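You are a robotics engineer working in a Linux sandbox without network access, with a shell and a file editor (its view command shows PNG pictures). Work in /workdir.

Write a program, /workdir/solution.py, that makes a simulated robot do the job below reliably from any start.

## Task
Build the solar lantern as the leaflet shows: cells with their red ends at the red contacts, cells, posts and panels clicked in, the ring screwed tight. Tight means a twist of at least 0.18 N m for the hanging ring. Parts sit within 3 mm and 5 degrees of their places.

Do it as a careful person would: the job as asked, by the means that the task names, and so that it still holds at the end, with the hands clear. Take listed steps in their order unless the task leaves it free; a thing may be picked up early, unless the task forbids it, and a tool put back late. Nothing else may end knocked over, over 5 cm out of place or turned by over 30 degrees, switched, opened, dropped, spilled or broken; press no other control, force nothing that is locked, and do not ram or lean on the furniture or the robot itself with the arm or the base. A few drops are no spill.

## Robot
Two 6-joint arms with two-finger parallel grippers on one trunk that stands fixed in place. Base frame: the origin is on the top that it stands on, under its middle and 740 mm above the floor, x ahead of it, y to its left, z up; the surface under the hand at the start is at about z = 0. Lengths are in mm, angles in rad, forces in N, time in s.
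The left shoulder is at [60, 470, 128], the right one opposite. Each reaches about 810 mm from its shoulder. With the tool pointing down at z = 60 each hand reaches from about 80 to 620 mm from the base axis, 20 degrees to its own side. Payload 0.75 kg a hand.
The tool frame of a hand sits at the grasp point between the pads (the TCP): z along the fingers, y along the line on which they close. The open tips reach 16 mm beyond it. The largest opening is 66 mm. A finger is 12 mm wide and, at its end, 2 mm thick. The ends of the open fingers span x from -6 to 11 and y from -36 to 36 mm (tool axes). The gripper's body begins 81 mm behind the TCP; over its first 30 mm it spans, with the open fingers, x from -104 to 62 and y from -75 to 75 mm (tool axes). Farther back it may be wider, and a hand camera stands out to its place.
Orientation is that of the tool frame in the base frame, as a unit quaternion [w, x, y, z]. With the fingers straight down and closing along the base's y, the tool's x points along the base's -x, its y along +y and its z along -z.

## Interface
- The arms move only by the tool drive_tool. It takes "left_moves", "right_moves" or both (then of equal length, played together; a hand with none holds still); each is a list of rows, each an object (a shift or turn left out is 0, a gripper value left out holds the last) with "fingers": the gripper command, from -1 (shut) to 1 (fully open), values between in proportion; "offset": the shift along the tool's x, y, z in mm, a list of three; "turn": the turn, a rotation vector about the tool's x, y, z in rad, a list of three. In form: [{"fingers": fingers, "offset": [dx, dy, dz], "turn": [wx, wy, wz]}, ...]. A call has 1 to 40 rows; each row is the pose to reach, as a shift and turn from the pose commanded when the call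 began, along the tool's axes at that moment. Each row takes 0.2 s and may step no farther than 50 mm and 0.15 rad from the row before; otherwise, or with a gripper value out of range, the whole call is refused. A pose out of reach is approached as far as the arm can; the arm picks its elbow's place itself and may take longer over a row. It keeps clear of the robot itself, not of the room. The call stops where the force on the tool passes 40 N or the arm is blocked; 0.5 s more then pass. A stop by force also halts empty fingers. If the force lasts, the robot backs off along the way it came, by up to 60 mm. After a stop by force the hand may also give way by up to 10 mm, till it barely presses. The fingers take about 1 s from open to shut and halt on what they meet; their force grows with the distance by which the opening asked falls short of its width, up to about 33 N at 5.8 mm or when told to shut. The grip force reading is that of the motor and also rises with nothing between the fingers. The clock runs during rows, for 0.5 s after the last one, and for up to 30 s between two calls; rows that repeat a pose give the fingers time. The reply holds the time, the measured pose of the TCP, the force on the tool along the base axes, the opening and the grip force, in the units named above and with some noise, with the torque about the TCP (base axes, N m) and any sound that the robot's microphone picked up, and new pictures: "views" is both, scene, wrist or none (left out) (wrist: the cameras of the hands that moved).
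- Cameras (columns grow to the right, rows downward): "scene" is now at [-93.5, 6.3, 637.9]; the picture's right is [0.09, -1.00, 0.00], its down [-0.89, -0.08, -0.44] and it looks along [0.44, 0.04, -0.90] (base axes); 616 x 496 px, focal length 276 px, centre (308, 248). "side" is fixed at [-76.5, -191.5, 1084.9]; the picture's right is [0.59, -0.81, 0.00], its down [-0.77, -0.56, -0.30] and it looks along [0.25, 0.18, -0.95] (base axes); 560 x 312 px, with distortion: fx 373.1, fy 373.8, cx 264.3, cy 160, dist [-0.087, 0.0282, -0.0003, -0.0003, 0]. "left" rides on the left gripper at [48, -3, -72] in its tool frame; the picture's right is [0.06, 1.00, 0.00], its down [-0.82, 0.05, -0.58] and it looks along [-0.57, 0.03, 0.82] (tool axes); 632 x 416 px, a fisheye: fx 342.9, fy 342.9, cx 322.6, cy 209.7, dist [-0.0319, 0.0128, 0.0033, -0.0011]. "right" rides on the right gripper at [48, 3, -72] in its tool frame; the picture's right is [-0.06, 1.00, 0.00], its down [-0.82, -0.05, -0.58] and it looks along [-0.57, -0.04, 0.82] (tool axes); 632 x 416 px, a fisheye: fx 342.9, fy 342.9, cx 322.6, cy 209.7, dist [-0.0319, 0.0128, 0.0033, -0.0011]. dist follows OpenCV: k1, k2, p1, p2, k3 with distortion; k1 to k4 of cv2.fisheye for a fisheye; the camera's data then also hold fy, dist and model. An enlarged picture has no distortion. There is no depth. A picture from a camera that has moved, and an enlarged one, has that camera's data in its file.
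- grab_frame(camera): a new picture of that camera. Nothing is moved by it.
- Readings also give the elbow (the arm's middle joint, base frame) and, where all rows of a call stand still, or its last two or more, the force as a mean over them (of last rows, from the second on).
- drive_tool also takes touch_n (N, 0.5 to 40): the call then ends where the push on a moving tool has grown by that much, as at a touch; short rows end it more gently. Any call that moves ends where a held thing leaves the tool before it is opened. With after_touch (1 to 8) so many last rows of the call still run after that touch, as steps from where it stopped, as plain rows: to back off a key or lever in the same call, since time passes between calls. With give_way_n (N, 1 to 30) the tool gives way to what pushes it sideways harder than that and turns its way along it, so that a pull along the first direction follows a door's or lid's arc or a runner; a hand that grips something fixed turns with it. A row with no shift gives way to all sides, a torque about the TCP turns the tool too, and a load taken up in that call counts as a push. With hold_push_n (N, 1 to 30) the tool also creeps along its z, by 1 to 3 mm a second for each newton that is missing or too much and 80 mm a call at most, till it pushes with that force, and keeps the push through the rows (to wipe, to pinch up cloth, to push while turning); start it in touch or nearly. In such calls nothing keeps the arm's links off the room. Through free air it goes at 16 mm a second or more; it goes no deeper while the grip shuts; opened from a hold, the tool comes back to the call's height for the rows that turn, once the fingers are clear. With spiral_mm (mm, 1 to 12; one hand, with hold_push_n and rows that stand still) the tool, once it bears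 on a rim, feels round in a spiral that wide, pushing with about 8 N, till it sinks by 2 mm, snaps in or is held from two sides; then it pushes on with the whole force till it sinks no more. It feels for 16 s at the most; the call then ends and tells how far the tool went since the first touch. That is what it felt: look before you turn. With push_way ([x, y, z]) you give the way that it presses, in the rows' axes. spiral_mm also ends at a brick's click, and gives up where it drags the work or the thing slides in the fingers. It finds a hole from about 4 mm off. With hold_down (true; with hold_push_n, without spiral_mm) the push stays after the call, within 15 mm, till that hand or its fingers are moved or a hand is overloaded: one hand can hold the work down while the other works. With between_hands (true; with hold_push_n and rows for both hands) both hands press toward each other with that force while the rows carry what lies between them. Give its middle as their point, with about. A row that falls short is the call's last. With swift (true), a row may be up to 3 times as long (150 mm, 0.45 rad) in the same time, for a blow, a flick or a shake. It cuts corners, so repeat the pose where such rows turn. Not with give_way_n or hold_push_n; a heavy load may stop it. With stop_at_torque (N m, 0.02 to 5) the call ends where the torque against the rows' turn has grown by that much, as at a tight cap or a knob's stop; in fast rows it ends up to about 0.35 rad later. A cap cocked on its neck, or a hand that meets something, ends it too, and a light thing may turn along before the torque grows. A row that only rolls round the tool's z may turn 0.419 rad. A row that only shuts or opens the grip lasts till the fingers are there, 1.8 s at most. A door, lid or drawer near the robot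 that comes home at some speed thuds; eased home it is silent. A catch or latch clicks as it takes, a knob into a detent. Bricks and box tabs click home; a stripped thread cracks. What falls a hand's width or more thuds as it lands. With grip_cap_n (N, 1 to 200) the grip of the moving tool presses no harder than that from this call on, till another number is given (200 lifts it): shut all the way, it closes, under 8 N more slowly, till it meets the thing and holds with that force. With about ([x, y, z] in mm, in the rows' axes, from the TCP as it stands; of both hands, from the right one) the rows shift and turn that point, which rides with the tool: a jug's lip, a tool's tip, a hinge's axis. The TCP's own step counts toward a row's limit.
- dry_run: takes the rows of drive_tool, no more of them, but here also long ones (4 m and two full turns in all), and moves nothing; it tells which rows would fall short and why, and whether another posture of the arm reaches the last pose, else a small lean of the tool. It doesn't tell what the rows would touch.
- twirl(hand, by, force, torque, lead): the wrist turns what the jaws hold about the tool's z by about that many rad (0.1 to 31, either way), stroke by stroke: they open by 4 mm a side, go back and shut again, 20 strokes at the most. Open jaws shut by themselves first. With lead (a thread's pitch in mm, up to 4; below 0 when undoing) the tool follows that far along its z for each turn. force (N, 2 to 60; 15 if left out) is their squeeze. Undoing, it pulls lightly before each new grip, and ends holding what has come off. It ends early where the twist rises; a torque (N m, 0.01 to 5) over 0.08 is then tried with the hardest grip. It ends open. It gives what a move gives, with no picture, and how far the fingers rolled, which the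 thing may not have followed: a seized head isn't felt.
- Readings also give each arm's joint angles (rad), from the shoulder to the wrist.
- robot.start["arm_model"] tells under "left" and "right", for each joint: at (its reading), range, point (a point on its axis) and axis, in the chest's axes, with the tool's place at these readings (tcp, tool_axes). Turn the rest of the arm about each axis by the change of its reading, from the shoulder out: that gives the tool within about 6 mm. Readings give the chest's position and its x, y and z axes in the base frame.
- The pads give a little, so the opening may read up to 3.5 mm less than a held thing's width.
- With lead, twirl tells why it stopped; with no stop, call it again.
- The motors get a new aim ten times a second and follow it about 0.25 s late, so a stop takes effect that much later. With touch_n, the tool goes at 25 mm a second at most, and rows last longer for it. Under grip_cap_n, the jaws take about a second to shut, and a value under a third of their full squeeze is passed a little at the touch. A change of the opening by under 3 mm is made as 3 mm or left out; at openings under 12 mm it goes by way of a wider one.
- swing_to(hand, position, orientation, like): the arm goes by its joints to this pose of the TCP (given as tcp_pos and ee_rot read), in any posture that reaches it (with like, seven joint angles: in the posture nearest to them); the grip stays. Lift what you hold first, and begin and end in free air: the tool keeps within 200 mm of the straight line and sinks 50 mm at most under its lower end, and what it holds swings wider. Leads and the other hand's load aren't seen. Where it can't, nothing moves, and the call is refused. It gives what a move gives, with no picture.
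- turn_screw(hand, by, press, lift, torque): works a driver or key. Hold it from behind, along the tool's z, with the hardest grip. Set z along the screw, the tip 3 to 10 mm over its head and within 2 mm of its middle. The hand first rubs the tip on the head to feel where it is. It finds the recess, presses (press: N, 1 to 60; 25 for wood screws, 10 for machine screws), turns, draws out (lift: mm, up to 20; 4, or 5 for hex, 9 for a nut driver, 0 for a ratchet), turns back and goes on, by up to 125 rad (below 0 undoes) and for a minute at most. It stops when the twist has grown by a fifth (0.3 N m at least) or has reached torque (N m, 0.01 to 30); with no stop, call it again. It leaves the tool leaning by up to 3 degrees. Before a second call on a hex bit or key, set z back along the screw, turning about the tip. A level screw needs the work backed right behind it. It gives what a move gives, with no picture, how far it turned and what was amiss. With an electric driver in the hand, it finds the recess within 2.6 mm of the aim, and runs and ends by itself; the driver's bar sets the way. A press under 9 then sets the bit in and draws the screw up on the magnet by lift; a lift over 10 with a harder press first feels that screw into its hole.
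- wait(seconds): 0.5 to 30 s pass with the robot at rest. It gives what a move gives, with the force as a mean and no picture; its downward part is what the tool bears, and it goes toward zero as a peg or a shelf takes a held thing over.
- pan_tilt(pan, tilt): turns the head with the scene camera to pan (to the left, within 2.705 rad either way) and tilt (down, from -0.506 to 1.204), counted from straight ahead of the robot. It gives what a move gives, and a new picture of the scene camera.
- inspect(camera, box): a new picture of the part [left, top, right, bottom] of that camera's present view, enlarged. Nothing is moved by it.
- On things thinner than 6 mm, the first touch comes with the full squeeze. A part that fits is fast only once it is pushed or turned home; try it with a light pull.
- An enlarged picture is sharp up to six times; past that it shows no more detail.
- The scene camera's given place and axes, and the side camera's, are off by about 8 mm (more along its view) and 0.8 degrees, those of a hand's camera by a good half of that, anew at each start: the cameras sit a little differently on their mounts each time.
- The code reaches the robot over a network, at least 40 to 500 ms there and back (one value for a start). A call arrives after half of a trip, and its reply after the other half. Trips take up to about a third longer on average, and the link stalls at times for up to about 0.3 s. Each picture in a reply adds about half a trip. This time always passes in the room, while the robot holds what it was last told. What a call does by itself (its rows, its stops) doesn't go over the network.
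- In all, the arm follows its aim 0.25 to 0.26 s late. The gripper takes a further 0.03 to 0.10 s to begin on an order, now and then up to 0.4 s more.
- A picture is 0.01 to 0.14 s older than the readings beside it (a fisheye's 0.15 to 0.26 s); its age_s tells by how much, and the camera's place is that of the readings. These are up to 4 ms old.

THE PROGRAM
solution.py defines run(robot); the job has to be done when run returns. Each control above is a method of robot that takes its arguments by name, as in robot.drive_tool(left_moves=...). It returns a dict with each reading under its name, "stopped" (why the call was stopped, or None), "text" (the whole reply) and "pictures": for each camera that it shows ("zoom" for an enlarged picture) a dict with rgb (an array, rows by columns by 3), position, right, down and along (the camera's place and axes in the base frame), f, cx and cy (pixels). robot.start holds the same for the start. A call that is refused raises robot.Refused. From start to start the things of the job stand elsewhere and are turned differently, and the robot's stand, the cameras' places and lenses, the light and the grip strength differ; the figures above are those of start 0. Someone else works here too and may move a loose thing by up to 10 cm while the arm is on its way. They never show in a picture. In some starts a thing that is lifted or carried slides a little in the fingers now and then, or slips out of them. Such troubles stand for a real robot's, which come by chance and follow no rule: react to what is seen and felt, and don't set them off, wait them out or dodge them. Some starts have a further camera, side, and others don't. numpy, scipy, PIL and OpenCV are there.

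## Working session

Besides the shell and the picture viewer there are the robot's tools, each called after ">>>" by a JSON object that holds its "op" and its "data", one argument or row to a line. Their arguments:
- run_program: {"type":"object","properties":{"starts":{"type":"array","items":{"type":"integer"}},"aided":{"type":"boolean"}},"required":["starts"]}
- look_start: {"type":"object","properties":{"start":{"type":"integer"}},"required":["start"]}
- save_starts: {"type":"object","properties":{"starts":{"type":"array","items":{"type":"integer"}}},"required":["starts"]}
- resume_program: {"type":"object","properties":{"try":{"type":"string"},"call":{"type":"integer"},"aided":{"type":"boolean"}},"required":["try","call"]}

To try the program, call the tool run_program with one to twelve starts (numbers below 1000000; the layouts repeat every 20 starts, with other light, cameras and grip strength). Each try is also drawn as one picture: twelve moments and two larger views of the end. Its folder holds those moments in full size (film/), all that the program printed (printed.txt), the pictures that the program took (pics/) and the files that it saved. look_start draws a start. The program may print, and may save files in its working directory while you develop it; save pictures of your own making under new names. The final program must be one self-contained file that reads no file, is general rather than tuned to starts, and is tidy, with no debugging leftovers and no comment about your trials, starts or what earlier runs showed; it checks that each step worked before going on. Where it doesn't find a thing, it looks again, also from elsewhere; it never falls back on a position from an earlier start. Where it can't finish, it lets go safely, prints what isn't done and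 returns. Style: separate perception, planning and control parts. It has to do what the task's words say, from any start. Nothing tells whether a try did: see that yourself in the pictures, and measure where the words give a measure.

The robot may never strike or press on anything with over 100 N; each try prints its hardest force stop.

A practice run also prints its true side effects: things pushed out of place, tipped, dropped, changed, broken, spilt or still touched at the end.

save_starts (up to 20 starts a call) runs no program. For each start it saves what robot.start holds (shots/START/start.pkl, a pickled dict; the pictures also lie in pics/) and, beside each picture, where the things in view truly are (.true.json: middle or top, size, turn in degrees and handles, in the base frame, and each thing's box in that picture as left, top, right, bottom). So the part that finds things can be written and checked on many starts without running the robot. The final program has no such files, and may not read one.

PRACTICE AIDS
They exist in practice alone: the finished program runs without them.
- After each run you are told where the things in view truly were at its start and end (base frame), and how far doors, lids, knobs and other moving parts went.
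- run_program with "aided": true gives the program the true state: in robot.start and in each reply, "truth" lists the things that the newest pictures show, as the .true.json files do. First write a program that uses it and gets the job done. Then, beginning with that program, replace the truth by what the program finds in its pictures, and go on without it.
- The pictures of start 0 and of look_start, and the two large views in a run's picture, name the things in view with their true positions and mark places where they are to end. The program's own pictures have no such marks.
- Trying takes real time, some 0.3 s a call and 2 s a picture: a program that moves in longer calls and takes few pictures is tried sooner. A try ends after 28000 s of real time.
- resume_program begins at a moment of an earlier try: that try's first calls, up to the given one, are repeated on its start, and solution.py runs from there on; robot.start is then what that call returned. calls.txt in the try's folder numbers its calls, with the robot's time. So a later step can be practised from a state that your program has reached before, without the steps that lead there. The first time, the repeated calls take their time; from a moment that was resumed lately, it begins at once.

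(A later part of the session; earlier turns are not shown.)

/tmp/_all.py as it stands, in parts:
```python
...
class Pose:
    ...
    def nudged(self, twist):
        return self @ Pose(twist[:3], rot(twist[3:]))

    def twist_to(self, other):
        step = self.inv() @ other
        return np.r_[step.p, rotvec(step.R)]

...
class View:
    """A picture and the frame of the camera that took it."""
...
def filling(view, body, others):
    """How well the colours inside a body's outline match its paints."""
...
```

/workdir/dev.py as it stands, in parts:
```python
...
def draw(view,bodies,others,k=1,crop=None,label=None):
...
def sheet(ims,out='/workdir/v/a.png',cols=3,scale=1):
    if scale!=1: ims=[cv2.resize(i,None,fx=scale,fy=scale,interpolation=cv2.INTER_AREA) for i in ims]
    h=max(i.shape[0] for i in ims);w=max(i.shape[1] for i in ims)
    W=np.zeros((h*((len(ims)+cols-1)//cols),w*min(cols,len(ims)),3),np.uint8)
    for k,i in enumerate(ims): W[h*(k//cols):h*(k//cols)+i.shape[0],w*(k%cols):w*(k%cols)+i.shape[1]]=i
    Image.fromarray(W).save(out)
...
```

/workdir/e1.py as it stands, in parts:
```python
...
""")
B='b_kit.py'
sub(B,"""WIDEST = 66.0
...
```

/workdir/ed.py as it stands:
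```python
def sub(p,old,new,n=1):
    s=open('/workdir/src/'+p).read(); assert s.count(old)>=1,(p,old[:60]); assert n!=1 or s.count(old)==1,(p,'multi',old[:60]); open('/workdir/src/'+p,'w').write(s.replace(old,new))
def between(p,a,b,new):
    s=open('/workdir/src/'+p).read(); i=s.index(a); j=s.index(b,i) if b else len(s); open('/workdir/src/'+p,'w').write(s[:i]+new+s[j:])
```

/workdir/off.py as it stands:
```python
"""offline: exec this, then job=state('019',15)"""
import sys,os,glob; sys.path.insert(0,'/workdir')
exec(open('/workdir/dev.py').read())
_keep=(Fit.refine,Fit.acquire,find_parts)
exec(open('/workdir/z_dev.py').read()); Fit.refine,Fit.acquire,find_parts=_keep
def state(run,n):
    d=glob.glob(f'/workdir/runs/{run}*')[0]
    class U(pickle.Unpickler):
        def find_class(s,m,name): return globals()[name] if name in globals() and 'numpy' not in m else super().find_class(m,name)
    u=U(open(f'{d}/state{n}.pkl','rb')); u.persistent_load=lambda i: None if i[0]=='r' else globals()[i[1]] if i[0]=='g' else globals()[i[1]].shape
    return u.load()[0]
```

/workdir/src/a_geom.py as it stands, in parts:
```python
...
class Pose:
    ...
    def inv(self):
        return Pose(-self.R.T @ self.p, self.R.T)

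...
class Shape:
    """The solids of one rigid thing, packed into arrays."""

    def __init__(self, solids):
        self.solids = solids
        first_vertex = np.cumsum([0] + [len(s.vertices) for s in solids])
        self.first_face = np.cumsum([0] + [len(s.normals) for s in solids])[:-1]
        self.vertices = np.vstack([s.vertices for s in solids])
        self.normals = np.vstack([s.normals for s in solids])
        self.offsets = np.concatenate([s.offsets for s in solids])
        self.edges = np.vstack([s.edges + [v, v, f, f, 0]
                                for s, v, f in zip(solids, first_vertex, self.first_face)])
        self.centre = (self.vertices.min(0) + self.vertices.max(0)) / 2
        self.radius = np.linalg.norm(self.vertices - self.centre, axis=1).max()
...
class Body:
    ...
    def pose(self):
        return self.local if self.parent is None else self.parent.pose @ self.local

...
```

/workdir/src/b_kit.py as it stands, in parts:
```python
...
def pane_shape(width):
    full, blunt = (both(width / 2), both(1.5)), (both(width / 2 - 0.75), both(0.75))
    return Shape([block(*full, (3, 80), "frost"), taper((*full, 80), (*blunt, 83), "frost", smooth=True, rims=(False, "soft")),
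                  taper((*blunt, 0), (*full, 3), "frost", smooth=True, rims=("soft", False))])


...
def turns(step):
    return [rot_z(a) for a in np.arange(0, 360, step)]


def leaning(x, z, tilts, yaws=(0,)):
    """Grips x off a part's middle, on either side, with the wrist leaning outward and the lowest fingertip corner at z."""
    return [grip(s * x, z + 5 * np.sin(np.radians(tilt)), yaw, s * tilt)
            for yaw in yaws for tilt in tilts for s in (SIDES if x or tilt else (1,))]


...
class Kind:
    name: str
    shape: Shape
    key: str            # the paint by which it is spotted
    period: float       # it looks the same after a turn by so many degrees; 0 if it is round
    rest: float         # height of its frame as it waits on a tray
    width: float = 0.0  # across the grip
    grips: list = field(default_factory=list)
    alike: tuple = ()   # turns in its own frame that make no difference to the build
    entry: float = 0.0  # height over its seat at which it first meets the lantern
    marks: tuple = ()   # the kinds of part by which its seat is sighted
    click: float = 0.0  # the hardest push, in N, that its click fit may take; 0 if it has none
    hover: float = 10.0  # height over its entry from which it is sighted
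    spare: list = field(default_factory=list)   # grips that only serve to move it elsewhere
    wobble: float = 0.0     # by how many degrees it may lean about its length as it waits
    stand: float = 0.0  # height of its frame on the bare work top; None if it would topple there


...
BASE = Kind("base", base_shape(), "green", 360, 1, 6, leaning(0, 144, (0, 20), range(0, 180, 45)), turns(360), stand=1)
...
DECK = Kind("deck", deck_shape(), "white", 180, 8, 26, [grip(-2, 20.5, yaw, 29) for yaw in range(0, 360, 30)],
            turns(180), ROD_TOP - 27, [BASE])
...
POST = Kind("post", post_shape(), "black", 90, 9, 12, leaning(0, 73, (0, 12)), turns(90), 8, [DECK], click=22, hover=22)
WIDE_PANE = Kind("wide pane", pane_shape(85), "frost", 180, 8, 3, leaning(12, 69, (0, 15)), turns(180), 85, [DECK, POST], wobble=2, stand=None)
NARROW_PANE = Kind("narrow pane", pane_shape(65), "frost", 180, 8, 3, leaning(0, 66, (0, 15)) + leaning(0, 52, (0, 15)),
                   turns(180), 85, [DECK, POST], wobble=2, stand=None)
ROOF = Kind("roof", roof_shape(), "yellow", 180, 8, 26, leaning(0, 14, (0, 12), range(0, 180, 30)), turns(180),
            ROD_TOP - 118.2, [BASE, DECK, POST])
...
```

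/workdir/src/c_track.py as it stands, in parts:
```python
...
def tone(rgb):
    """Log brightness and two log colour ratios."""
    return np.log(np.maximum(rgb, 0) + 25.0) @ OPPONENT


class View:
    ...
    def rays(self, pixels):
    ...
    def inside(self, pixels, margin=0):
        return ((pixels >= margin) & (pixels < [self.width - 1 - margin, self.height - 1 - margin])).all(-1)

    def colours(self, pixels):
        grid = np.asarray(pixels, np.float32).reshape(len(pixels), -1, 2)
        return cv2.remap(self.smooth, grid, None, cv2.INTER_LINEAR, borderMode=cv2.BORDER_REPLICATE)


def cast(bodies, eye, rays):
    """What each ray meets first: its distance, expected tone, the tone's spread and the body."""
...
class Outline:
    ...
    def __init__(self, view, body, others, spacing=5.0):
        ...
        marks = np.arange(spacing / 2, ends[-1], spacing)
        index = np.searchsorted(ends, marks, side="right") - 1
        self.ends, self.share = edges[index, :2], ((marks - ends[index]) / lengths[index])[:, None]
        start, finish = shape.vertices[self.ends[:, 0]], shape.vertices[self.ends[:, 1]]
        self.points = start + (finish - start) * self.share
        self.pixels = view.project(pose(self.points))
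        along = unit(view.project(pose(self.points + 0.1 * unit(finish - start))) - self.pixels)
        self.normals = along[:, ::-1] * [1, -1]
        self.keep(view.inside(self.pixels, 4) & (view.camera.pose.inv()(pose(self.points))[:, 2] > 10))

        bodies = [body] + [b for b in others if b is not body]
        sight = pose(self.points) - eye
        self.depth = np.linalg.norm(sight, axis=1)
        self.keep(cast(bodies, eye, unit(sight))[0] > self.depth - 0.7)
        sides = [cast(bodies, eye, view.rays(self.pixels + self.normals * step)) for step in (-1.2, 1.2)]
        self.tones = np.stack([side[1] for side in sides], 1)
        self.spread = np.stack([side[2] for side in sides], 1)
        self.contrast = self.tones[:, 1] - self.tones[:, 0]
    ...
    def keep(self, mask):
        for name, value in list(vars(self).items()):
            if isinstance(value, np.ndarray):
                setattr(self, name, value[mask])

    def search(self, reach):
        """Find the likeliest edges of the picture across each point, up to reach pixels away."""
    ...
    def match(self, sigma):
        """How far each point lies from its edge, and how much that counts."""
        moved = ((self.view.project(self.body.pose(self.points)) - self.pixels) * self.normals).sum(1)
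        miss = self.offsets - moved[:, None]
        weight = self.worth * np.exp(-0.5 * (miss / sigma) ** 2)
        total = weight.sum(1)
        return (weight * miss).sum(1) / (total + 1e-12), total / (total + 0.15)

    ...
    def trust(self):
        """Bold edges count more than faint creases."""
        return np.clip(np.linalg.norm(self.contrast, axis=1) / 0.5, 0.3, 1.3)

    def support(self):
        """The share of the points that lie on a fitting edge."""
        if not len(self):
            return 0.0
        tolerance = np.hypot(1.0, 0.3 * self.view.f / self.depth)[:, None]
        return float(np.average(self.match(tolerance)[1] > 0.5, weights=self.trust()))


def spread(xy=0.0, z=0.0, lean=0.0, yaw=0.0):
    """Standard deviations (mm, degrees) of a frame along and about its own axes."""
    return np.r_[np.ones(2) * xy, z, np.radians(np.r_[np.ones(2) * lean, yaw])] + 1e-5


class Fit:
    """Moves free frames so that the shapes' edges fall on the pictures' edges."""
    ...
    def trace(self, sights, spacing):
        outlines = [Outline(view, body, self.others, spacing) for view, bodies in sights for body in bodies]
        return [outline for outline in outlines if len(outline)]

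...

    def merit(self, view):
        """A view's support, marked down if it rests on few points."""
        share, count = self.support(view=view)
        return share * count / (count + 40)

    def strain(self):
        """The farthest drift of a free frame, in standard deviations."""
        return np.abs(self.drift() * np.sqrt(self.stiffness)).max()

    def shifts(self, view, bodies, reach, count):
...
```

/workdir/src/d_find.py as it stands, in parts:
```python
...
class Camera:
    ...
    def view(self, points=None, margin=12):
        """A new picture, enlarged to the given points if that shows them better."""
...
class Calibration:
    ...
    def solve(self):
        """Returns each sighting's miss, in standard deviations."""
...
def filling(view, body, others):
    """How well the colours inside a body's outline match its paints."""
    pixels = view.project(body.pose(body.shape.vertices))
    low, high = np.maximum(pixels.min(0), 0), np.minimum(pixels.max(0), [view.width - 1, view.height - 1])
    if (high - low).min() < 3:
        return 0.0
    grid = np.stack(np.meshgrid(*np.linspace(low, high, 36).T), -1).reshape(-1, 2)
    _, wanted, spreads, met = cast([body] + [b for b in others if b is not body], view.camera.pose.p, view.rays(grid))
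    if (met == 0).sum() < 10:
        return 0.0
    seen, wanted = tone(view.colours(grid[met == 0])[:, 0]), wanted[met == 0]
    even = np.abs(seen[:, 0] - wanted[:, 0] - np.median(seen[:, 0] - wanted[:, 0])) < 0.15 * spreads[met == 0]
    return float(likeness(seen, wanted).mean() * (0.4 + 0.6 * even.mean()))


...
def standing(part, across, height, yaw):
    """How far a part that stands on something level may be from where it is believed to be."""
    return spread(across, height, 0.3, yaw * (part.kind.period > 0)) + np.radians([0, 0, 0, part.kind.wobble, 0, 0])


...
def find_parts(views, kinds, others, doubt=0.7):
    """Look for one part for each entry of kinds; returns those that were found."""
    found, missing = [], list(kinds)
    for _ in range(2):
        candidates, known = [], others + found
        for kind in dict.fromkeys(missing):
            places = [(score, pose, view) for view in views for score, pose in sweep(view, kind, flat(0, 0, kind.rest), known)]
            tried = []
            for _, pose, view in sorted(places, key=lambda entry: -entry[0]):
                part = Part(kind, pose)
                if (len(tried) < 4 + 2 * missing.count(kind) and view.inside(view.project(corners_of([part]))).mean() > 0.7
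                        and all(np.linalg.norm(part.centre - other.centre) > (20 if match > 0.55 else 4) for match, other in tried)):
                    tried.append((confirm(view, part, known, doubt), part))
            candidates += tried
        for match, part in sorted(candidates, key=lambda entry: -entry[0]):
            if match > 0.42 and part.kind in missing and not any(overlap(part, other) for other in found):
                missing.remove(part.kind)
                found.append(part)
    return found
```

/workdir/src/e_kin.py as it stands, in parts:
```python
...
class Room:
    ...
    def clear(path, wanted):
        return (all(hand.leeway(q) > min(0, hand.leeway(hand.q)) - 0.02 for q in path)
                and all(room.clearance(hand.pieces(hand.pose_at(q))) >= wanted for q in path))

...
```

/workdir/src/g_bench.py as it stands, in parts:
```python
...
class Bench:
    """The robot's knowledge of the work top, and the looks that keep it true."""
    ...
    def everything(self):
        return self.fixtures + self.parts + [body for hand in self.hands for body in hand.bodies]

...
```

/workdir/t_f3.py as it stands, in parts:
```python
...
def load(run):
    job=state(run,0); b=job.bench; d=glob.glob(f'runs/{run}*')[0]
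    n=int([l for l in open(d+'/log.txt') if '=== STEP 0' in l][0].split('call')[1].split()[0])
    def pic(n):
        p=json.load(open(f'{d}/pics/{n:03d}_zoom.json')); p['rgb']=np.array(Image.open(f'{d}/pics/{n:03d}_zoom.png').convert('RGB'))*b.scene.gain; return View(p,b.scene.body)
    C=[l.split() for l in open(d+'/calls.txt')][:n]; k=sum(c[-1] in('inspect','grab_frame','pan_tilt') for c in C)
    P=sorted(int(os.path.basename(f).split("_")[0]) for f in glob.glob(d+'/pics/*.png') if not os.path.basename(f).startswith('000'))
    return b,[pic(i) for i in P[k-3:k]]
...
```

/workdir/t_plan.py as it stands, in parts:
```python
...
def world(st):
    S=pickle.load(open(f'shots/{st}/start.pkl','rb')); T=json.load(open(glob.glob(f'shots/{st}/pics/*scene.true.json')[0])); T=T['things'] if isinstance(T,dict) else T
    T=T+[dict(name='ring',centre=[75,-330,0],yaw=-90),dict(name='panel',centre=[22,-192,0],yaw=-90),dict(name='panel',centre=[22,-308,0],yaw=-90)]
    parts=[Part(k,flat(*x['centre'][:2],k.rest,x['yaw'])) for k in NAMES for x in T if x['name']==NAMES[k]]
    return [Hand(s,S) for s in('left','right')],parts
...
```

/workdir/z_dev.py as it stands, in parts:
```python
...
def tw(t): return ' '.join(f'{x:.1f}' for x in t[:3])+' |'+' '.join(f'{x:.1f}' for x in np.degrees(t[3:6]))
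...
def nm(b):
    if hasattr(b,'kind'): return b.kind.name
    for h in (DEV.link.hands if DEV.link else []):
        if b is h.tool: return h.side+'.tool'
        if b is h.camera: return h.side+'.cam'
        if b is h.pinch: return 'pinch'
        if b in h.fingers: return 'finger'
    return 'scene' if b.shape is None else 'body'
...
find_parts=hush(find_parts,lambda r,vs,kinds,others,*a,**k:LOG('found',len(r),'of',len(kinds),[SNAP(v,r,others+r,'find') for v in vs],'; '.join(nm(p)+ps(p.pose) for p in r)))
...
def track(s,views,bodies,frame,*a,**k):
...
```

View /workdir/v/a.png

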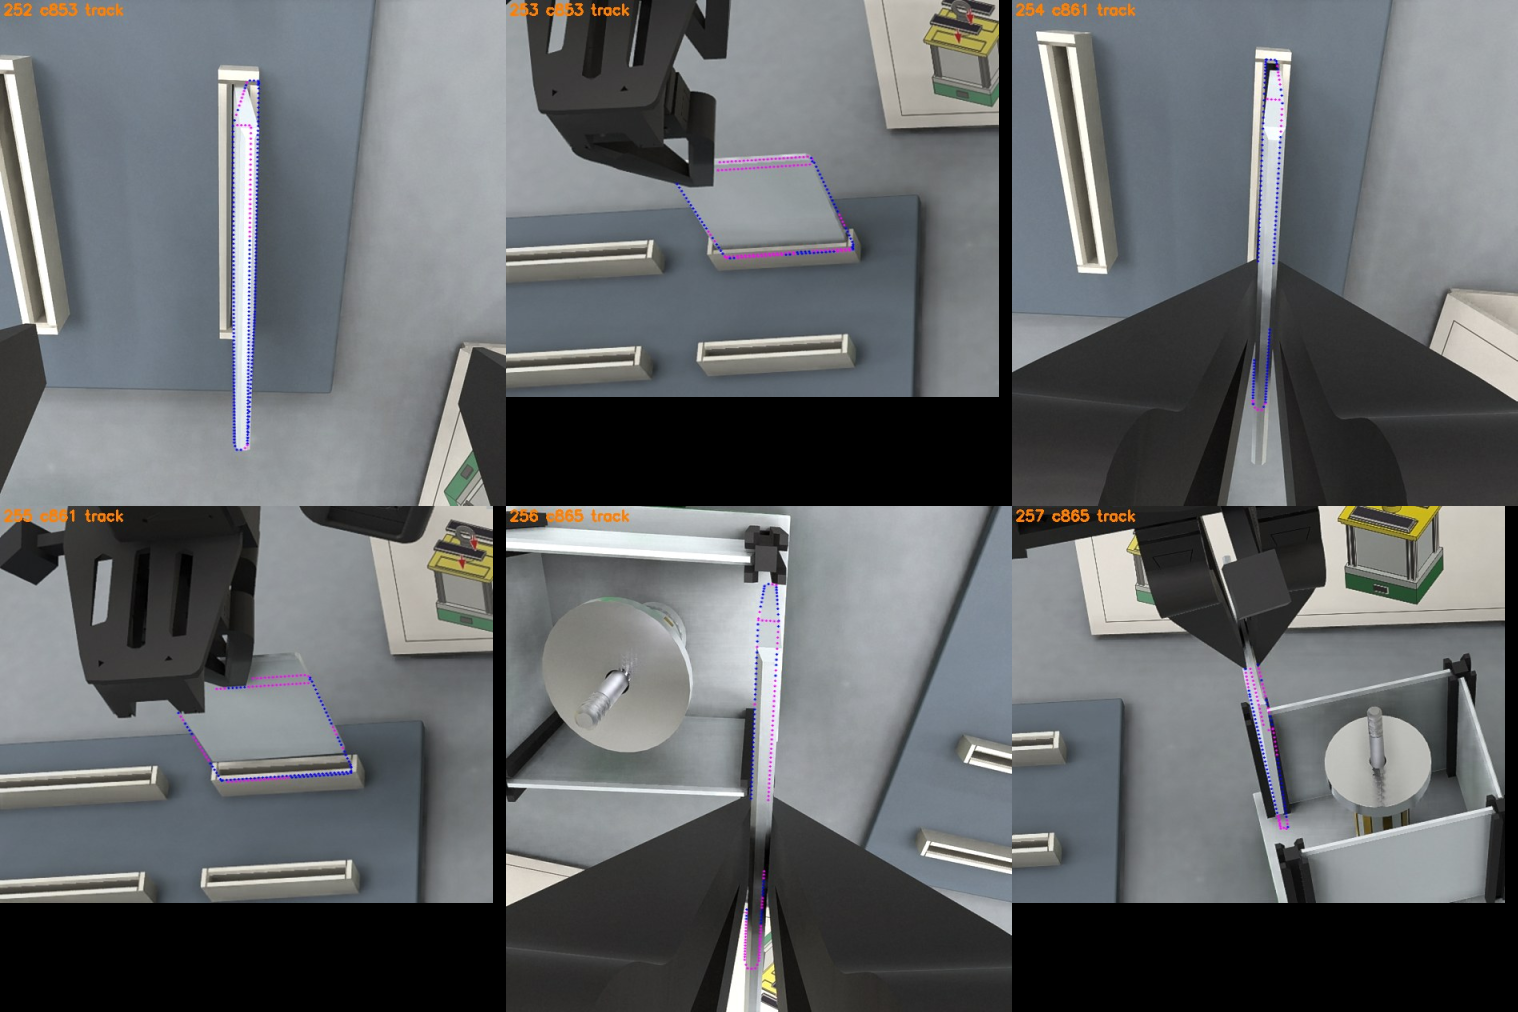

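```bash
cd /workdir && python3 - <<'E'
import glob,re,numpy as np
n=0
for f in sorted(glob.glob('runs/0[23]*/log.txt')):
    L=open(f).read().split('\n')
    for i,l in enumerate(L):
        if ' track ' in l and '> check_grip' in L[i-1] and '=>' in l:
            v=[float(x) for x in l.split('=>')[1].replace('|',' ').split()]
            n+=1
            if 'pane ' not in l and (max(map(abs,v[:3]))>2.5 or max(map(abs,v[3:]))>3.5):
                print(f[5:16],re.sub(' +',' ',l)[:170],'|',re.sub(' +',' ',L[i-2])[8:30])
print(n)
E
```

```text
031_start34 [285 446s] track LED column [109, 110] 0.84/458 0.99/62 | 0.85/428 0.99/59 | 0.84/425 0.99/61 | 0.85/434 0.99/61 => 0.1 -0.0 5.4 |-0.1 -0.4 0.1 | s] < travel Room (201.
166
```

```bash
cd /workdir && cat > e2.py <<'E'
from ed import *
sub('a_geom.py','''    """The solids of one rigid thing, packed into arrays."""

    def __init__(self, solids):
        self.solids = solids
''','''    """The solids of one rigid thing, packed into arrays. Up to the level of rack, a rack hides it as it waits."""

    def __init__(self, solids, rack=-np.inf):
        self.solids, self.rack = solids, rack
''')
sub('b_kit.py','''"frost", smooth=True, rims=("soft", False))])''','''"frost", smooth=True, rims=("soft", False))], rack=24)''')
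sub('c_track.py','''        self.keep(view.inside(self.pixels, 4) & (view.camera.pose.inv()(pose(self.points))[:, 2] > 10))
''','''        world = pose(self.points)
        self.keep(view.inside(self.pixels, 4) & (view.camera.pose.inv()(world)[:, 2] > 10) & (world[:, 2] > shape.rack))
''')
sub('d_find.py','''    _, wanted, spreads, met = cast([body] + [b for b in others if b is not body], view.camera.pose.p, view.rays(grid))
    if (met == 0).sum() < 10:
        return 0.0
    seen, wanted = tone(view.colours(grid[met == 0])[:, 0]), wanted[met == 0]
    even = np.abs(seen[:, 0] - wanted[:, 0] - np.median(seen[:, 0] - wanted[:, 0])) < 0.15 * spreads[met == 0]
''','''    eye, rays = view.camera.pose.p, view.rays(grid)
    depth, wanted, spreads, met = cast([body] + [b for b in others if b is not body], eye, rays)
    shown = (met == 0) & (eye[2] + depth * rays[:, 2] > body.shape.rack)
    if shown.sum() < 10:
        return 0.0
    seen, wanted = tone(view.colours(grid[shown])[:, 0]), wanted[shown]
    even = np.abs(seen[:, 0] - wanted[:, 0] - np.median(seen[:, 0] - wanted[:, 0])) < 0.15 * spreads[shown]
''')
E
python3 e2.py; python3 build.py; cat t_f3.py; cat dev.py | head -30; cat >> off.py <<'E'
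def snap(path):
    class U(pickle.Unpickler):
        def find_class(s,m,name): return globals()[name] if name in globals() and 'numpy' not in m else super().find_class(m,name)
    u=U(open(path,'rb')); u.persistent_load=lambda i: None if i[0]=='r' else globals()[i[1]] if i[0]=='g' else globals()[i[1]].shape
    return u.load()
Bench.track=_track; Fit.merit=_merit; Bench.fit_lantern=_fl
E
ls runs/031_*/k | wc -l; ls runs/031_start38/pics | head -30 | tr '\n' ' '
```

```text
2202 lines
exec(open('/workdir/off.py').read())
def load(run):
    job=state(run,0); b=job.bench; d=glob.glob(f'runs/{run}*')[0]
    n=int([l for l in open(d+'/log.txt') if '=== STEP 0' in l][0].split('call')[1].split()[0])
    def pic(n):
        p=json.load(open(f'{d}/pics/{n:03d}_zoom.json')); p['rgb']=np.array(Image.open(f'{d}/pics/{n:03d}_zoom.png').convert('RGB'))*b.scene.gain; return View(p,b.scene.body)
    C=[l.split() for l in open(d+'/calls.txt')][:n]; k=sum(c[-1] in('inspect','grab_frame','pan_tilt') for c in C)
    P=sorted(int(os.path.basename(f).split("_")[0]) for f in glob.glob(d+'/pics/*.png') if not os.path.basename(f).startswith('000'))
    return b,[pic(i) for i in P[k-3:k]]
log=[]
_c=confirm
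def confirm(view,part,others,*a):
    m=_c(view,part,others,*a); log.append((m,filling(view,part,others),part)); return m
ims=[]
for run in sys.argv[1:]:
    b,views=load(run); log.clear(); t=time.time()
    b.fixtures[2].shape=mast_shape()
    others=[x for x in b.everything() if not hasattr(x,'kind') or x.kind in (BASE,DECK,ROOF)]
    kinds=[k for k,_ in STEPS if k not in (DECK,ROOF)]
    F=find_parts(views,kinds,others); print(run,len(F),f'{time.time()-t:.0f}s')
    for k in dict.fromkeys(kinds):
        print('  ',k.name,' '.join(f"{'*' if p in F else ''}{m:.2f}/{f:.2f}({p.pose.p[0]:.0f},{p.pose.p[1]:.0f})" for m,f,p in sorted(log,key=lambda e:-e[0]) if p.kind is k and (m>0.25 or p in F))[:230])
    ims+=[draw(views[i],F,F+others) for i in (0,2)]
sheet(ims,cols=2)
import sys; sys.path.insert(0,"/workdir")
import glob,pickle,json,time,sys,os
_src=''.join(open(f).read() for f in sorted(glob.glob('/workdir/src/[a-y]_*.py')))
open('/tmp/_all.py','w').write(_src)
exec(compile(_src,'/tmp/_all.py','exec'))
from PIL import Image
np.set_printoptions(precision=2,suppress=True,linewidth=200)
def campose(c):
    u,_,v=np.linalg.svd(np.array([c['right'],c['down'],c['along']]).T); return Pose(c['position'],u@v)
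def draw(view,bodies,others,k=1,crop=None,label=None):
    im=cv2.resize(np.clip(view.rgb,0,255).astype(np.uint8),None,fx=k,fy=k,interpolation=cv2.INTER_CUBIC)
    for b in bodies:
        o=Outline(view,b,others,4)
        if not len(o): continue
        o.search(3); w=o.match(1.2)[1]
        for p,x in zip((o.pixels+.5)*k-.5,w): cv2.circle(im,(int(p[0]*16),int(p[1]*16)),12,(0,0,255) if x>.5 else (255,0,255),-1,cv2.LINE_AA,4)
    if crop: im=np.ascontiguousarray(im[int(crop[1]*k):int(crop[3]*k),int(crop[0]*k):int(crop[2]*k)])
    if label: cv2.putText(im,label,(4,16),0,.55,(255,128,0),2)
    return im
def sheet(ims,out='/workdir/v/a.png',cols=3,scale=1):
    if scale!=1: ims=[cv2.resize(i,None,fx=scale,fy=scale,interpolation=cv2.INTER_AREA) for i in ims]
    h=max(i.shape[0] for i in ims);w=max(i.shape[1] for i in ims)
    W=np.zeros((h*((len(ims)+cols-1)//cols),w*min(cols,len(ims)),3),np.uint8)
    for k,i in enumerate(ims): W[h*(k//cols):h*(k//cols)+i.shape[0],w*(k%cols):w*(k%cols)+i.shape[1]]=i
    Image.fromarray(W).save(out)
def dimfit(items,keys,rounds=4,sig=3.0,reach=(6,4,3,3)):
    """items: list of (view, [(body,maker)], others, free dict)"""
    for rd in range(rounds):
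        nodes=[];sg=[]
        for v,bs,ot,fr in items:
382
000_left.json 000_left.png 000_right.json 000_right.png 000_scene.json 000_scene.png 000_side.json 000_side.png 006_scene.json 006_scene.png 007_scene.json 007_scene.png 008_zoom.json 008_zoom.png 009_zoom.json 009_zoom.png 010_zoom.json 010_zoom.png 011_zoom.json 011_zoom.png 013_zoom.json 013_zoom.png 014_zoom.json 014_zoom.png 015_scene.json 015_scene.png 017_left.json 017_left.png 020_left.json 020_left.png 
```

```bash
cd /workdir && cat > t_f4.py <<'E'
exec(open('/workdir/off.py').read())
def load(run):
    job=state(run,0); b=job.bench; d=glob.glob(f'runs/{run}*')[0]
    n=int([l for l in open(d+'/log.txt') if '=== STEP 0' in l][0].split('call')[1].split()[0])
    def pic(n):
        p=json.load(open(f'{d}/pics/{n:03d}_zoom.json')); p['rgb']=np.array(Image.open(f'{d}/pics/{n:03d}_zoom.png').convert('RGB'))*b.scene.gain; return View(p,b.scene.body)
    C=[l.split() for l in open(d+'/calls.txt')][:n]; k=sum(c[-1] in('inspect','grab_frame','pan_tilt') for c in C)
    P=sorted(int(os.path.basename(f).split("_")[0]) for f in glob.glob(d+'/pics/*.png') if not os.path.basename(f).startswith('000'))
    return b,[pic(i) for i in P[k-3:k]]
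log=[]
_c=confirm
def confirm(view,part,others,*a):
    m=_c(view,part,others,*a); log.append((m,filling(view,part,others),part)); return m
for b in (): pass
ims=[]
for run in sys.argv[1:]:
    b,views=load(run); log.clear(); t=time.time()
    for x in b.everything(): x.shape.rack=getattr(x.shape,'rack',-np.inf)
    others=[x for x in b.everything() if not hasattr(x,'kind') or x.kind in (BASE,DECK,ROOF)]
    kinds=[WIDE_PANE,NARROW_PANE]*2
    F=find_parts(views,kinds,others); print(run,len(F),f'{time.time()-t:.0f}s')
    for k in dict.fromkeys(kinds):
        print('  ',k.name[:4],' '.join(f"{'*' if p in F else ''}{m:.2f}/{f:.2f}({p.pose.p[0]:.0f},{p.pose.p[1]:.0f})" for m,f,p in sorted(log,key=lambda e:-e[0]) if p.kind is k and (m>0.3 or p in F))[:190])
    ims+=[draw(views[i],F,F+others) for i in (2,)]
sheet(ims,cols=4,scale=.6)
E
python3 t_f4.py 031_start38 031_start34 031_start39 030_start21 030_start27 030_start28 030_start29 2>&1 | tail -30
```

```text
031_start38 4 6s
   wide *0.93/0.87(261,339) *0.93/0.89(200,341) 0.65/0.48(-11,-162) 0.58/0.64(195,220) 0.58/0.73(259,239) 0.57/0.64(197,240) 0.42/0.44(-16,-167)
   narr *0.93/0.87(257,228) *0.92/0.85(196,230) 0.79/0.89(265,331) 0.77/0.90(202,331) 0.67/0.51(-20,-178) 0.65/0.46(-12,-156) 0.58/0.52(-11,298)
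031_start34 4 6s
   wide *0.95/0.91(265,339) *0.95/0.92(203,338) 0.63/0.78(267,239) 0.61/0.44(-2,-164) 0.61/0.68(204,218) 0.58/0.68(205,238) 0.57/0.48(-4,293)
   narr *0.97/0.93(266,229) *0.95/0.91(204,228) 0.80/0.92(265,330) 0.78/0.94(205,328) 0.65/0.49(-12,-165) 0.64/0.44(-5,-189) 0.49/0.46(-5,310)
031_start39 4 6s
   wide *0.95/0.90(206,336) *0.95/0.90(268,339) 0.63/0.42(-13,-168) 0.62/0.78(270,218) 0.60/0.66(210,216) 0.57/0.55(-1,280) 0.52/0.50(-9,-140) 0.43/0.53(-12,-128)
   narr *0.94/0.88(210,226) *0.94/0.91(271,228) 0.79/0.89(206,326) 0.69/0.49(-8,-182) 0.63/0.55(-1,289) 0.62/0.44(-17,-158)
030_start21 4 6s
   wide *0.94/0.91(267,341) *0.89/0.90(206,338) 0.67/0.48(-3,-169) 0.62/0.80(273,240) 0.60/0.66(210,217) 0.58/0.50(-4,-151)
   narr *0.95/0.91(272,230) *0.94/0.88(210,227) 0.79/0.93(271,332) 0.76/0.91(208,328) 0.68/0.46(-4,-172) 0.62/0.51(-4,300) 0.60/0.46(-3,-150)
030_start27 4 6s
   wide *0.94/0.88(266,345) *0.89/0.91(206,342) 0.65/0.46(-20,-166) 0.63/0.79(273,246) 0.59/0.67(209,223) 0.58/0.45(-12,-150) 0.54/0.38(-14,-165) 0.49/0.44(-1,296)
   narr *0.95/0.90(271,235) *0.94/0.89(209,232) 0.81/0.93(209,335) 0.74/0.89(269,337) 0.62/0.40(-15,-182) 0.60/0.38(-15,-155) 0.58/0.46(-2,296)
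030_start28 4 6s
   wide *0.96/0.94(224,342) *0.94/0.89(285,344) 0.62/0.43(-7,-164) 0.59/0.79(290,245) 0.58/0.66(227,222) 0.58/0.66(228,243)
   narr *0.94/0.89(287,234) *0.94/0.89(226,232) 0.84/0.94(223,351) 0.80/0.90(284,353) 0.79/0.94(225,332) 0.76/0.92(288,335) 0.63/0.40(-10,-182) 0.60/0.38(-10,-160)
030_start29 4 6s
   wide *0.87/0.90(203,340) *0.64/0.46(-15,-162) 0.58/0.67(212,220) 0.44/0.50(-24,-137)
   narr *0.96/0.92(272,234) *0.95/0.90(211,230) 0.79/0.88(203,330) 0.67/0.47(-15,-176) 0.62/0.45(-16,-150)
```

```bash
cd /workdir && cat > e3.py <<'E'
from ed import *
sub('b_kit.py',"""    wobble: float = 0.0     # by""","""    match: float = 0.42     # how well a picture has to match it for it to count as found
    wobble: float = 0.0     # by""")
between('b_kit.py','WIDE_PANE = Kind','ROOF = Kind','''PANE = dict(alike=turns(180), entry=85, marks=[DECK, POST], match=0.74, wobble=2, stand=None)
WIDE_PANE = Kind("wide pane", pane_shape(85), "frost", 180, 8, 3, leaning(12, 69, (0, 15)), **PANE)
NARROW_PANE = Kind("narrow pane", pane_shape(65), "frost", 180, 8, 3, leaning(0, 66, (0, 15)) + leaning(0, 52, (0, 15)), **PANE)
''')
sub('d_find.py',"if match > 0.42 and","if match > part.kind.match and")
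between('c_track.py','    def support(self):\n        """The share of the points that lie','def spread(','''    def borne_out(self):
        """Which of the points lie on a fitting edge."""
        return self.match(np.hypot(1.0, 0.3 * self.view.f / self.depth)[:, None])[1] > 0.5

    def support(self):
        return float(np.average(self.borne_out(), weights=self.trust())) if len(self) else 0.0


''')
between('c_track.py','    def merit(self, view):','    def strain(','''    def merit(self, view):
        """A view's support, marked down if it rests on few points. Edges count alike, whichever way they run."""
        outlines = [o for o in self.outlines if o.view.camera is view.camera]
        traced = sum((o.normals.T * o.trust()) @ o.normals for o in outlines) + 2 * np.eye(2)
        found = sum((o.normals.T * o.trust() * o.borne_out()) @ o.normals for o in outlines) + np.zeros((2, 2))
        count = self.support(view=view)[1]
        return np.trace(np.linalg.solve(traced, found)) / 2 * count / (count + 40)

''')
E
python3 e3.py; python3 t_f4.py 030_start29 2>&1 | tail -3
cat > t_tr.py <<'E'
exec(open('/workdir/off.py').read())
import re
ms=[]
_m=Fit.merit
def merit(s,v):
    r=_m(s,v); ms.append(r); return r
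Fit.merit=merit
pat=sys.argv[1]; pert=len(sys.argv)>2
for f in sorted(glob.glob('/workdir/runs/031_*/k/*_track_*.pkl')):
    if not re.search(pat,f) or 'start38' in f and 'pane' in f: continue
    b,views,bodies,frame,near,far,reach,*var=snap(f)
    for x in b.everything(): x.shape.rack=getattr(x.shape,'rack',-np.inf)
    grip=frame is not bodies[0]
    if not grip and bodies[0].kind is not BASE: near,far=standing(bodies[0],2.4,0.4,4),standing(bodies[0],12,0.8 if bodies[0].kind.wobble else 4,12)
    before=frame.local; ms.clear()
    r=b.track(views,bodies,frame,near,far,reach,*var); ref=frame.local
    line=f"{f[23:25]}/{os.path.basename(f)[:4]} {nm(bodies[0])[:6]} {'grip' if grip else 'loc '} {r:.2f} "+' | '.join(' '.join(f'{x:.2f}' for x in ms[i:i+len(views)]) for i in range(0,len(ms),len(views)))+' => '+tw(before.twist_to(ref))
    if pert and grip:
        for t in ([0,0,-5,0,0,0],[0,0,0,0,.12,0],[3,0,-2,0,-.08,0]):
            frame.local=ref.nudged(np.array(t,float)); b.track(views,bodies,frame,near,far,reach,*var); e=ref.twist_to(frame.local); line+=f'  [{e[0]+76*e[4]:.1f} {e[2]:.1f} {np.degrees(e[4]):.0f}]'
    print(line,flush=True)
E
time python3 t_tr.py pane p
```

```text
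030_start29 3 10s
   wide *0.87/0.90(203,340) 0.64/0.46(-15,-162) 0.64/0.46(-15,-162) 0.58/0.67(212,220) 0.44/0.50(-24,-137) 0.44/0.50(-24,-137)
   narr *0.96/0.92(272,234) *0.95/0.90(211,230) 0.79/0.88(203,330) 0.67/0.47(-15,-176) 0.62/0.45(-16,-150)
21/0608 wide p loc  0.96 0.61 0.69 => -3.0 5.3 0.9 |1.0 -0.1 -0.2
21/0616 wide p grip 0.71 0.36 0.64 | 0.38 0.51 | 0.49 0.64 | 0.33 0.50 => -3.4 0.0 -2.5 |0.2 0.0 -0.1  [-2.3 -3.6 -2]  [-0.9 -3.0 -1]  [-2.3 -3.2 -2]
21/0620 wide p grip 0.74 0.47 0.55 | 0.53 0.13 | 0.46 0.54 | 0.47 0.58 => -0.7 -0.0 -0.1 |-0.2 0.3 0.1  [0.2 -1.5 -0]  [0.1 0.1 0]  [0.1 -0.9 -0]
21/0711 wide p loc  0.86 0.39 0.57 | 0.64 0.19 | 0.03 0.70 | 0.38 0.12 => -0.3 2.3 0.6 |-1.7 -0.3 0.3
21/0719 wide p grip 0.86 0.43 0.54 | 0.56 0.51 | 0.53 0.51 | 0.51 0.35 => -2.4 -0.4 -6.0 |-0.0 -1.6 0.4  [0.0 -0.3 -0]  [0.1 0.0 0]  [-0.1 -0.2 -0]
21/0723 wide p grip 0.71 0.42 0.62 | 0.58 0.13 | 0.46 0.59 | 0.46 0.62 => -0.7 0.5 1.9 |0.1 2.1 -0.8  [0.2 -1.8 -0]  [-0.2 2.0 0]  [-0.2 2.0 0]
21/0776 narrow loc  0.98 0.74 0.65 => -2.5 5.0 0.4 |1.9 -0.1 -0.3
21/0784 narrow grip 0.67 0.46 0.44 | 0.56 0.42 | 0.40 0.64 | 0.52 0.44 => -4.0 -0.1 -2.3 |2.5 -1.6 -0.0  [-1.4 -3.5 -1]  [2.9 -0.4 2]  [-0.1 -1.2 -1]
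21/0788 narrow grip 0.43 0.32 0.54 | 0.23 0.45 | 0.23 0.58 | 0.32 0.56 => -1.1 -0.2 -0.0 |-0.2 0.9 0.4  [0.2 -1.9 0]  [0.1 -0.1 0]  [0.1 -0.4 0]
21/0814 narrow loc  1.00 0.76 0.65 => -2.3 6.4 0.4 |2.9 -0.3 0.4
21/0822 narrow grip 0.90 0.61 0.48 | 0.43 0.30 | 0.59 0.49 | 0.56 0.43 => -1.1 -0.2 -0.8 |0.7 0.3 0.3  [0.0 -3.9 -0]  [-0.0 -3.1 -0]  [0.2 -1.2 -1]
21/0826 narrow grip 0.60 0.52 0.52 | 0.49 0.35 | 0.47 0.47 | 0.52 0.46 => -0.1 0.2 -2.7 |-0.8 -0.5 -0.6  [0.4 -6.3 -0]  [0.2 -2.8 -0]  [0.1 -3.1 -1]
28/0574 wide p loc  0.98 0.49 0.48 => 0.3 -1.1 0.2 |-1.1 0.0 -0.1
28/0582 wide p grip 0.89 0.41 0.62 | 0.45 0.01 | 0.45 0.60 | 0.41 0.41 => -2.2 0.2 1.8 |0.1 0.4 -0.9  [-2.0 -2.9 -1]  [-3.0 -0.4 -1]  [-1.5 -1.8 -1]
28/0587 wide p grip 0.63 0.54 0.74 | 0.61 0.02 | 0.56 0.75 | 0.42 0.62 => -1.9 -0.3 -3.7 |-0.3 -0.0 0.5  [0.2 -0.4 -0]  [0.3 -0.1 0]  [0.9 -0.9 -0]
28/0639 wide p loc  0.86 0.42 0.65 | 0.44 0.64 | 0.43 0.65 | 0.43 0.65 => 0.3 -0.6 0.1 |-0.7 -0.2 0.9
28/0649 wide p grip 0.81 0.46 0.43 | 0.59 0.32 | 0.31 0.50 | 0.49 0.34 => -0.8 0.1 1.4 |0.2 -0.4 -0.6  [-2.3 -2.8 -0]  [1.6 -4.9 3]  [-2.6 -2.4 -2]
28/0653 wide p grip 0.68 0.48 0.30 | 0.36 0.30 | 0.47 0.30 | 0.44 0.30 => -1.1 0.1 -2.0 |0.1 0.0 0.0  [-0.1 -4.1 1]  [-0.2 -0.0 1]  [1.6 -1.1 -0]
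28/0678 narrow loc  0.97 0.49 0.60 => -0.6 2.5 0.1 |2.2 -0.0 0.0
28/0686 narrow grip 0.74 0.56 0.63 | 0.68 0.29 | 0.48 0.64 | 0.49 0.50 => -2.8 0.0 -1.3 |-0.7 -0.1 -0.4  [1.3 3.0 1]  [1.5 1.6 2]  [0.0 -0.3 -0]
28/0690 narrow grip 0.68 0.46 0.32 | 0.38 0.30 | 0.43 0.40 | 0.50 0.25 => -1.3 0.4 -1.9 |1.0 1.3 1.0  [0.4 -4.3 -0]  [6.2 -5.1 2]  [-1.0 -6.2 -2]
28/0722 narrow loc  0.94 0.48 0.57 => -0.2 0.6 0.1 |0.1 -0.2 0.3
28/0730 narrow grip 0.82 0.50 0.54 | 0.53 0.32 | 0.48 0.55 | 0.42 0.46 => -1.0 0.4 1.2 |-1.1 -0.0 -0.7  [-0.7 -1.5 -0]  [-1.0 1.1 -0]  [-0.1 -0.2 -1]
28/0734 narrow grip 0.64 0.41 0.50 | 0.34 0.49 | 0.42 0.49 | 0.39 0.22 => -1.9 0.2 -2.4 |1.4 -0.2 0.6  [0.2 -2.7 0]  [0.0 -0.1 0]  [0.1 -1.2 -1]
29/0673 wide p loc  0.95 0.44 0.67 => -1.6 5.0 0.4 |1.8 -0.1 -0.1
29/0681 wide p grip 0.80 0.53 0.60 | 0.59 0.60 | 0.59 0.61 | 0.58 0.60 => -1.1 0.0 -2.7 |0.2 0.0 -0.3  [-0.0 -1.0 -0]  [0.0 0.1 0]  [0.0 -0.2 -0]
29/0685 wide p grip 0.68 0.45 0.68 | 0.48 0.55 | 0.39 0.68 | 0.35 0.70 => 0.5 0.0 0.3 |0.0 0.5 -0.1  [0.2 -0.1 0]  [0.0 -0.2 0]  [0.5 -0.5 -0]
29/0714 wide p loc  0.89 0.41 0.72 | 0.54 0.72 | 0.17 0.66 | 0.26 0.37 => -4.0 7.1 1.2 |3.6 -0.1 0.2
29/0722 wide p grip 0.77 0.46 0.49 | 0.35 0.49 | 0.45 0.61 | 0.42 0.50 => -1.4 -0.1 -0.7 |0.8 -2.5 0.4  [0.1 -2.2 1]  [0.1 -1.3 1]  [0.1 -0.9 1]
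29/0726 wide p grip 0.74 0.41 0.60 | 0.44 0.60 | 0.44 0.60 | 0.55 0.55 => -1.3 0.1 -0.7 |0.4 1.9 -0.8  [0.3 -0.5 -0]  [0.0 -0.1 0]  [0.2 -0.4 -0]
29/0771 narrow loc  0.89 0.59 0.62 | 0.57 0.63 | 0.49 0.63 | 0.53 0.63 => -1.6 4.3 0.4 |1.8 -0.2 0.1
29/0779 narrow grip 0.80 0.65 0.53 | 0.63 0.02 | 0.50 0.52 | 0.57 0.52 => -0.8 0.0 -0.9 |-0.0 -0.4 -0.3  [-0.0 -0.7 -1]  [1.3 -0.6 1]  [-0.0 -0.9 -1]
29/0783 narrow grip 0.65 0.41 0.58 | 0.50 0.55 | 0.37 0.58 | 0.51 0.53 => -0.2 0.3 -5.4 |0.1 0.1 -0.8  [0.1 -0.7 -1]  [0.3 -0.1 0]  [0.1 -0.7 -1]
29/0853 narrow loc  0.92 0.54 0.64 | 0.60 0.63 | 0.15 0.63 | 0.48 0.64 => -0.9 2.8 0.6 |0.0 -0.5 2.0
29/0861 narrow grip 0.75 0.45 0.55 | 0.46 0.19 | 0.44 0.49 | 0.48 0.40 => 0.9 0.1 -0.8 |-0.1 0.1 -0.3  [-1.3 -2.2 -0]  [-1.0 -0.2 0]  [-1.4 -1.4 -1]
29/0865 narrow grip 0.57 0.24 0.37 | 0.29 0.12 | 0.23 0.35 | 0.29 0.09 => -0.8 0.1 -0.5 |-1.0 -1.5 0.1  [-0.3 -7.4 -0]  [9.6 0.0 7]  [0.8 -14.6 0]
29/0909 narrow grip 0.73 0.22 0.33 | 0.52 0.47 | 0.29 0.40 | 0.35 0.34 => -3.7 0.4 0.3 |1.6 16.8 1.5  [1.9 -2.9 1]  [3.7 2.7 3]  [-0.1 -1.4 -2]
29/0931 narrow grip 0.77 0.29 0.25 | 0.45 0.13 | 0.37 0.44 | 0.29 0.18 => 5.9 -0.3 -0.1 |-1.1 20.6 -2.0  [-4.7 -16.5 -8]  [8.1 -7.0 15]  [-0.7 -1.7 -2]
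29/0979 narrow grip 0.91 0.40 0.36 | 0.31 0.35 | 0.31 0.34 | 0.35 0.33 => -0.2 0.3 -1.0 |0.5 -0.6 -0.1  [-6.1 -7.1 -6]  [4.9 -0.6 4]  [-9.3 -5.4 -9]
29/1006 narrow grip 0.54 0.23 0.35 | 0.22 0.36 | 0.19 0.41 | 0.20 0.38 => 0.0 -0.0 -0.1 |0.1 0.2 0.2  [-18.1 -3.9 -8]  [5.7 0.9 5]  [-12.9 -0.3 -12]
29/1053 narrow grip 0.58 0.18 0.29 | 0.25 0.31 | 0.21 0.39 | 0.23 0.31 => 1.1 -0.3 -4.0 |0.4 2.1 0.3  [5.8 -1.1 9]  [7.7 -0.4 7]  [-2.2 -1.3 -3]
29/1078 narrow grip 0.60 0.19 0.27 | 0.25 0.29 | 0.21 0.33 | 0.25 0.30 => -3.8 -0.5 1.3 |0.4 -2.2 0.9  [3.4 -3.9 3]  [11.3 -0.0 9]  [-2.8 -1.6 -4]
29/1112 narrow grip 0.62 0.29 0.32 | 0.29 0.32 | 0.30 0.41 | 0.30 0.32 => -3.0 -0.4 1.3 |0.3 11.8 0.8  [-0.8 -2.2 -1]  [-0.6 1.5 -2]  [-1.9 -1.1 -3]
34/0666 wide p loc  0.85 0.43 0.65 | 0.42 0.00 | 0.30 0.74 | 0.32 0.73 => -1.9 2.7 0.5 |-0.2 -0.3 0.2
34/0674 wide p grip 0.94 0.54 0.36 => -0.7 -0.3 -0.8 |0.4 -0.4 0.7  [-2.0 -5.3 -0]  [-2.5 -5.5 -0]  [-2.1 -5.5 -0]
34/0678 wide p grip 0.63 0.37 0.60 | 0.27 0.61 | 0.30 0.61 | 0.31 0.60 => 1.6 0.2 -0.8 |0.4 0.3 -0.9  [-0.5 -3.1 -0]  [0.5 0.1 0]  [0.6 -0.0 -0]
34/0747 wide p grip 0.66 0.38 0.64 | 0.43 0.62 | 0.36 0.65 | 0.44 0.65 => -0.1 -0.0 0.2 |-0.2 -1.1 0.1  [0.3 0.1 0]  [0.1 -0.0 0]  [0.0 -0.1 -0]
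34/0813 wide p loc  0.89 0.41 0.71 | 0.74 0.10 | 0.16 0.72 | 0.49 0.24 => -2.6 5.1 0.4 |1.4 -0.3 0.4
34/0818 wide p loc  0.98 0.46 0.73 => -1.8 0.1 -0.4 |0.6 0.1 -0.3
34/0827 wide p grip 0.86 0.39 0.60 | 0.48 0.46 | 0.40 0.62 | 0.36 0.47 => 1.3 0.0 1.8 |0.7 -0.4 -0.1  [-0.1 -1.0 0]  [-3.5 -2.8 -1]  [1.1 1.4 -0]
34/0831 wide p grip 0.80 0.52 0.62 | 0.42 0.62 | 0.38 0.62 | 0.47 0.60 => 2.3 -0.1 1.5 |0.0 0.7 -0.1  [1.9 0.5 1]  [1.3 0.9 -0]  [0.8 0.6 -0]
34/0875 wide p grip 0.79 0.46 0.63 | 0.48 0.62 | 0.44 0.63 | 0.44 0.59 => -0.3 -0.0 0.0 |-0.1 -2.5 -0.0  [1.1 2.0 1]  [1.5 1.6 0]  [-0.1 -0.2 -0]
34/0941 wide p grip 0.78 0.43 0.55 | 0.46 0.53 | 0.32 0.52 | 0.36 0.47 => -0.2 0.0 -0.5 |-0.0 -3.0 0.0  [-0.0 -1.9 -0]  [0.1 -0.2 0]  [0.9 -0.7 -0]
34/0997 wide p grip 0.83 0.35 0.55 | 0.44 0.44 | 0.49 0.54 | 0.54 0.36 => 1.6 0.0 1.8 |-0.2 -2.0 -0.1  [1.4 -1.0 2]  [0.0 0.0 0]  [0.2 -0.8 -0]
34/1033 narrow loc  0.99 0.67 0.62 => -0.9 5.2 0.6 |1.1 -0.0 0.0
34/1041 narrow grip 0.73 0.54 0.45 | 0.64 0.08 | 0.41 0.52 | 0.48 0.28 => -1.5 -0.2 0.5 |0.9 -0.8 -0.0  [-0.6 -6.2 -1]  [4.0 -0.5 3]  [-1.0 -1.7 -1]
34/1045 narrow grip 0.66 0.46 0.56 | 0.41 0.40 | 0.44 0.56 | 0.25 0.00 => 1.8 0.1 -1.2 |-0.8 0.2 0.0  [0.0 -0.2 -0]  [0.1 -0.1 -0]  [-1.6 -1.5 -4]
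34/1093 narrow loc  1.00 0.74 0.64 => -1.5 6.1 0.5 |1.9 -0.2 0.3
34/1103 narrow grip 0.74 0.50 0.68 | 0.61 0.22 | 0.51 0.66 | 0.48 0.45 => 0.6 -0.0 -0.9 |-0.1 0.6 -0.0  [0.1 -2.4 -0]  [2.8 0.6 2]  [0.1 -1.4 -0]
34/1107 narrow grip 0.69 0.57 0.02 | 0.56 0.02 | 0.40 0.02 | 0.48 0.02 => -0.0 -0.0 0.5 |-0.0 0.1 0.0  [0.0 -0.0 0]  [7.4 -1.9 5]  [-0.9 -2.6 -4]
39/0621 wide p loc  0.95 0.63 0.69 => -2.4 5.2 0.3 |2.3 0.0 -0.2
39/0629 wide p grip 0.76 0.58 0.62 | 0.59 0.51 | 0.33 0.63 | 0.61 0.45 => 0.6 0.2 -1.3 |0.4 -0.1 0.2  [-2.9 -3.2 -2]  [-0.1 -1.1 0]  [0.0 -1.4 0]
39/0633 wide p grip 0.78 0.46 0.58 | 0.50 0.60 | 0.48 0.59 | 0.50 0.60 => -0.1 0.1 1.4 |-0.2 0.2 -0.1  [0.5 -0.7 0]  [0.0 0.0 0]  [0.4 -0.4 -0]
39/0669 wide p loc  0.94 0.66 0.70 => -3.4 6.6 0.2 |3.4 -0.1 0.2
39/0677 wide p grip 0.75 0.51 0.61 | 0.51 0.48 | 0.52 0.60 | 0.38 0.26 => -1.7 0.2 -0.9 |0.6 -0.2 0.1  [0.0 -0.3 0]  [-0.7 -1.1 0]  [0.0 -0.8 -0]
39/0681 wide p grip 0.68 0.39 0.56 | 0.39 0.56 | 0.40 0.56 | 0.40 0.56 => 0.1 0.0 0.3 |-0.4 0.2 0.1  [-0.0 0.1 -0]  [0.1 -0.0 0]  [0.5 -0.6 -0]
39/0709 narrow loc  0.97 0.73 0.61 => -1.6 4.2 0.2 |2.4 -0.0 -0.0
39/0717 narrow grip 0.90 0.73 0.64 | 0.71 0.58 | 0.73 0.57 | 0.69 0.55 => 0.0 0.0 0.2 |0.2 0.3 0.8  [0.2 -2.3 -0]  [-0.0 0.1 0]  [-0.1 0.1 0]
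39/0721 narrow grip 0.50 0.37 0.38 | 0.28 0.22 | 0.36 0.30 | 0.42 0.30 => -0.2 0.4 0.6 |0.0 0.2 -0.7  [6.9 1.6 5]  [6.8 1.1 4]  [9.2 0.1 4]
39/0754 narrow loc  1.00 0.74 0.61 => -1.6 5.7 0.2 |3.4 -0.0 0.1
39/0763 narrow grip 0.87 0.59 0.54 | 0.56 0.23 | 0.45 0.61 | 0.45 0.56 => -0.2 -0.2 -0.0 |0.3 0.2 1.0  [0.1 -2.3 -0]  [0.1 -0.4 0]  [0.1 -1.4 -0]
39/0767 narrow grip 0.56 0.45 0.50 | 0.45 0.50 | 0.43 0.52 | 0.46 0.50 => -0.1 0.5 0.1 |-0.2 0.1 -0.7  [0.2 -2.1 -0]  [-0.1 1.0 0]  [0.0 -1.7 -0]
real	1m39.837s
user	1m39.964s
sys	0m0.596s
```

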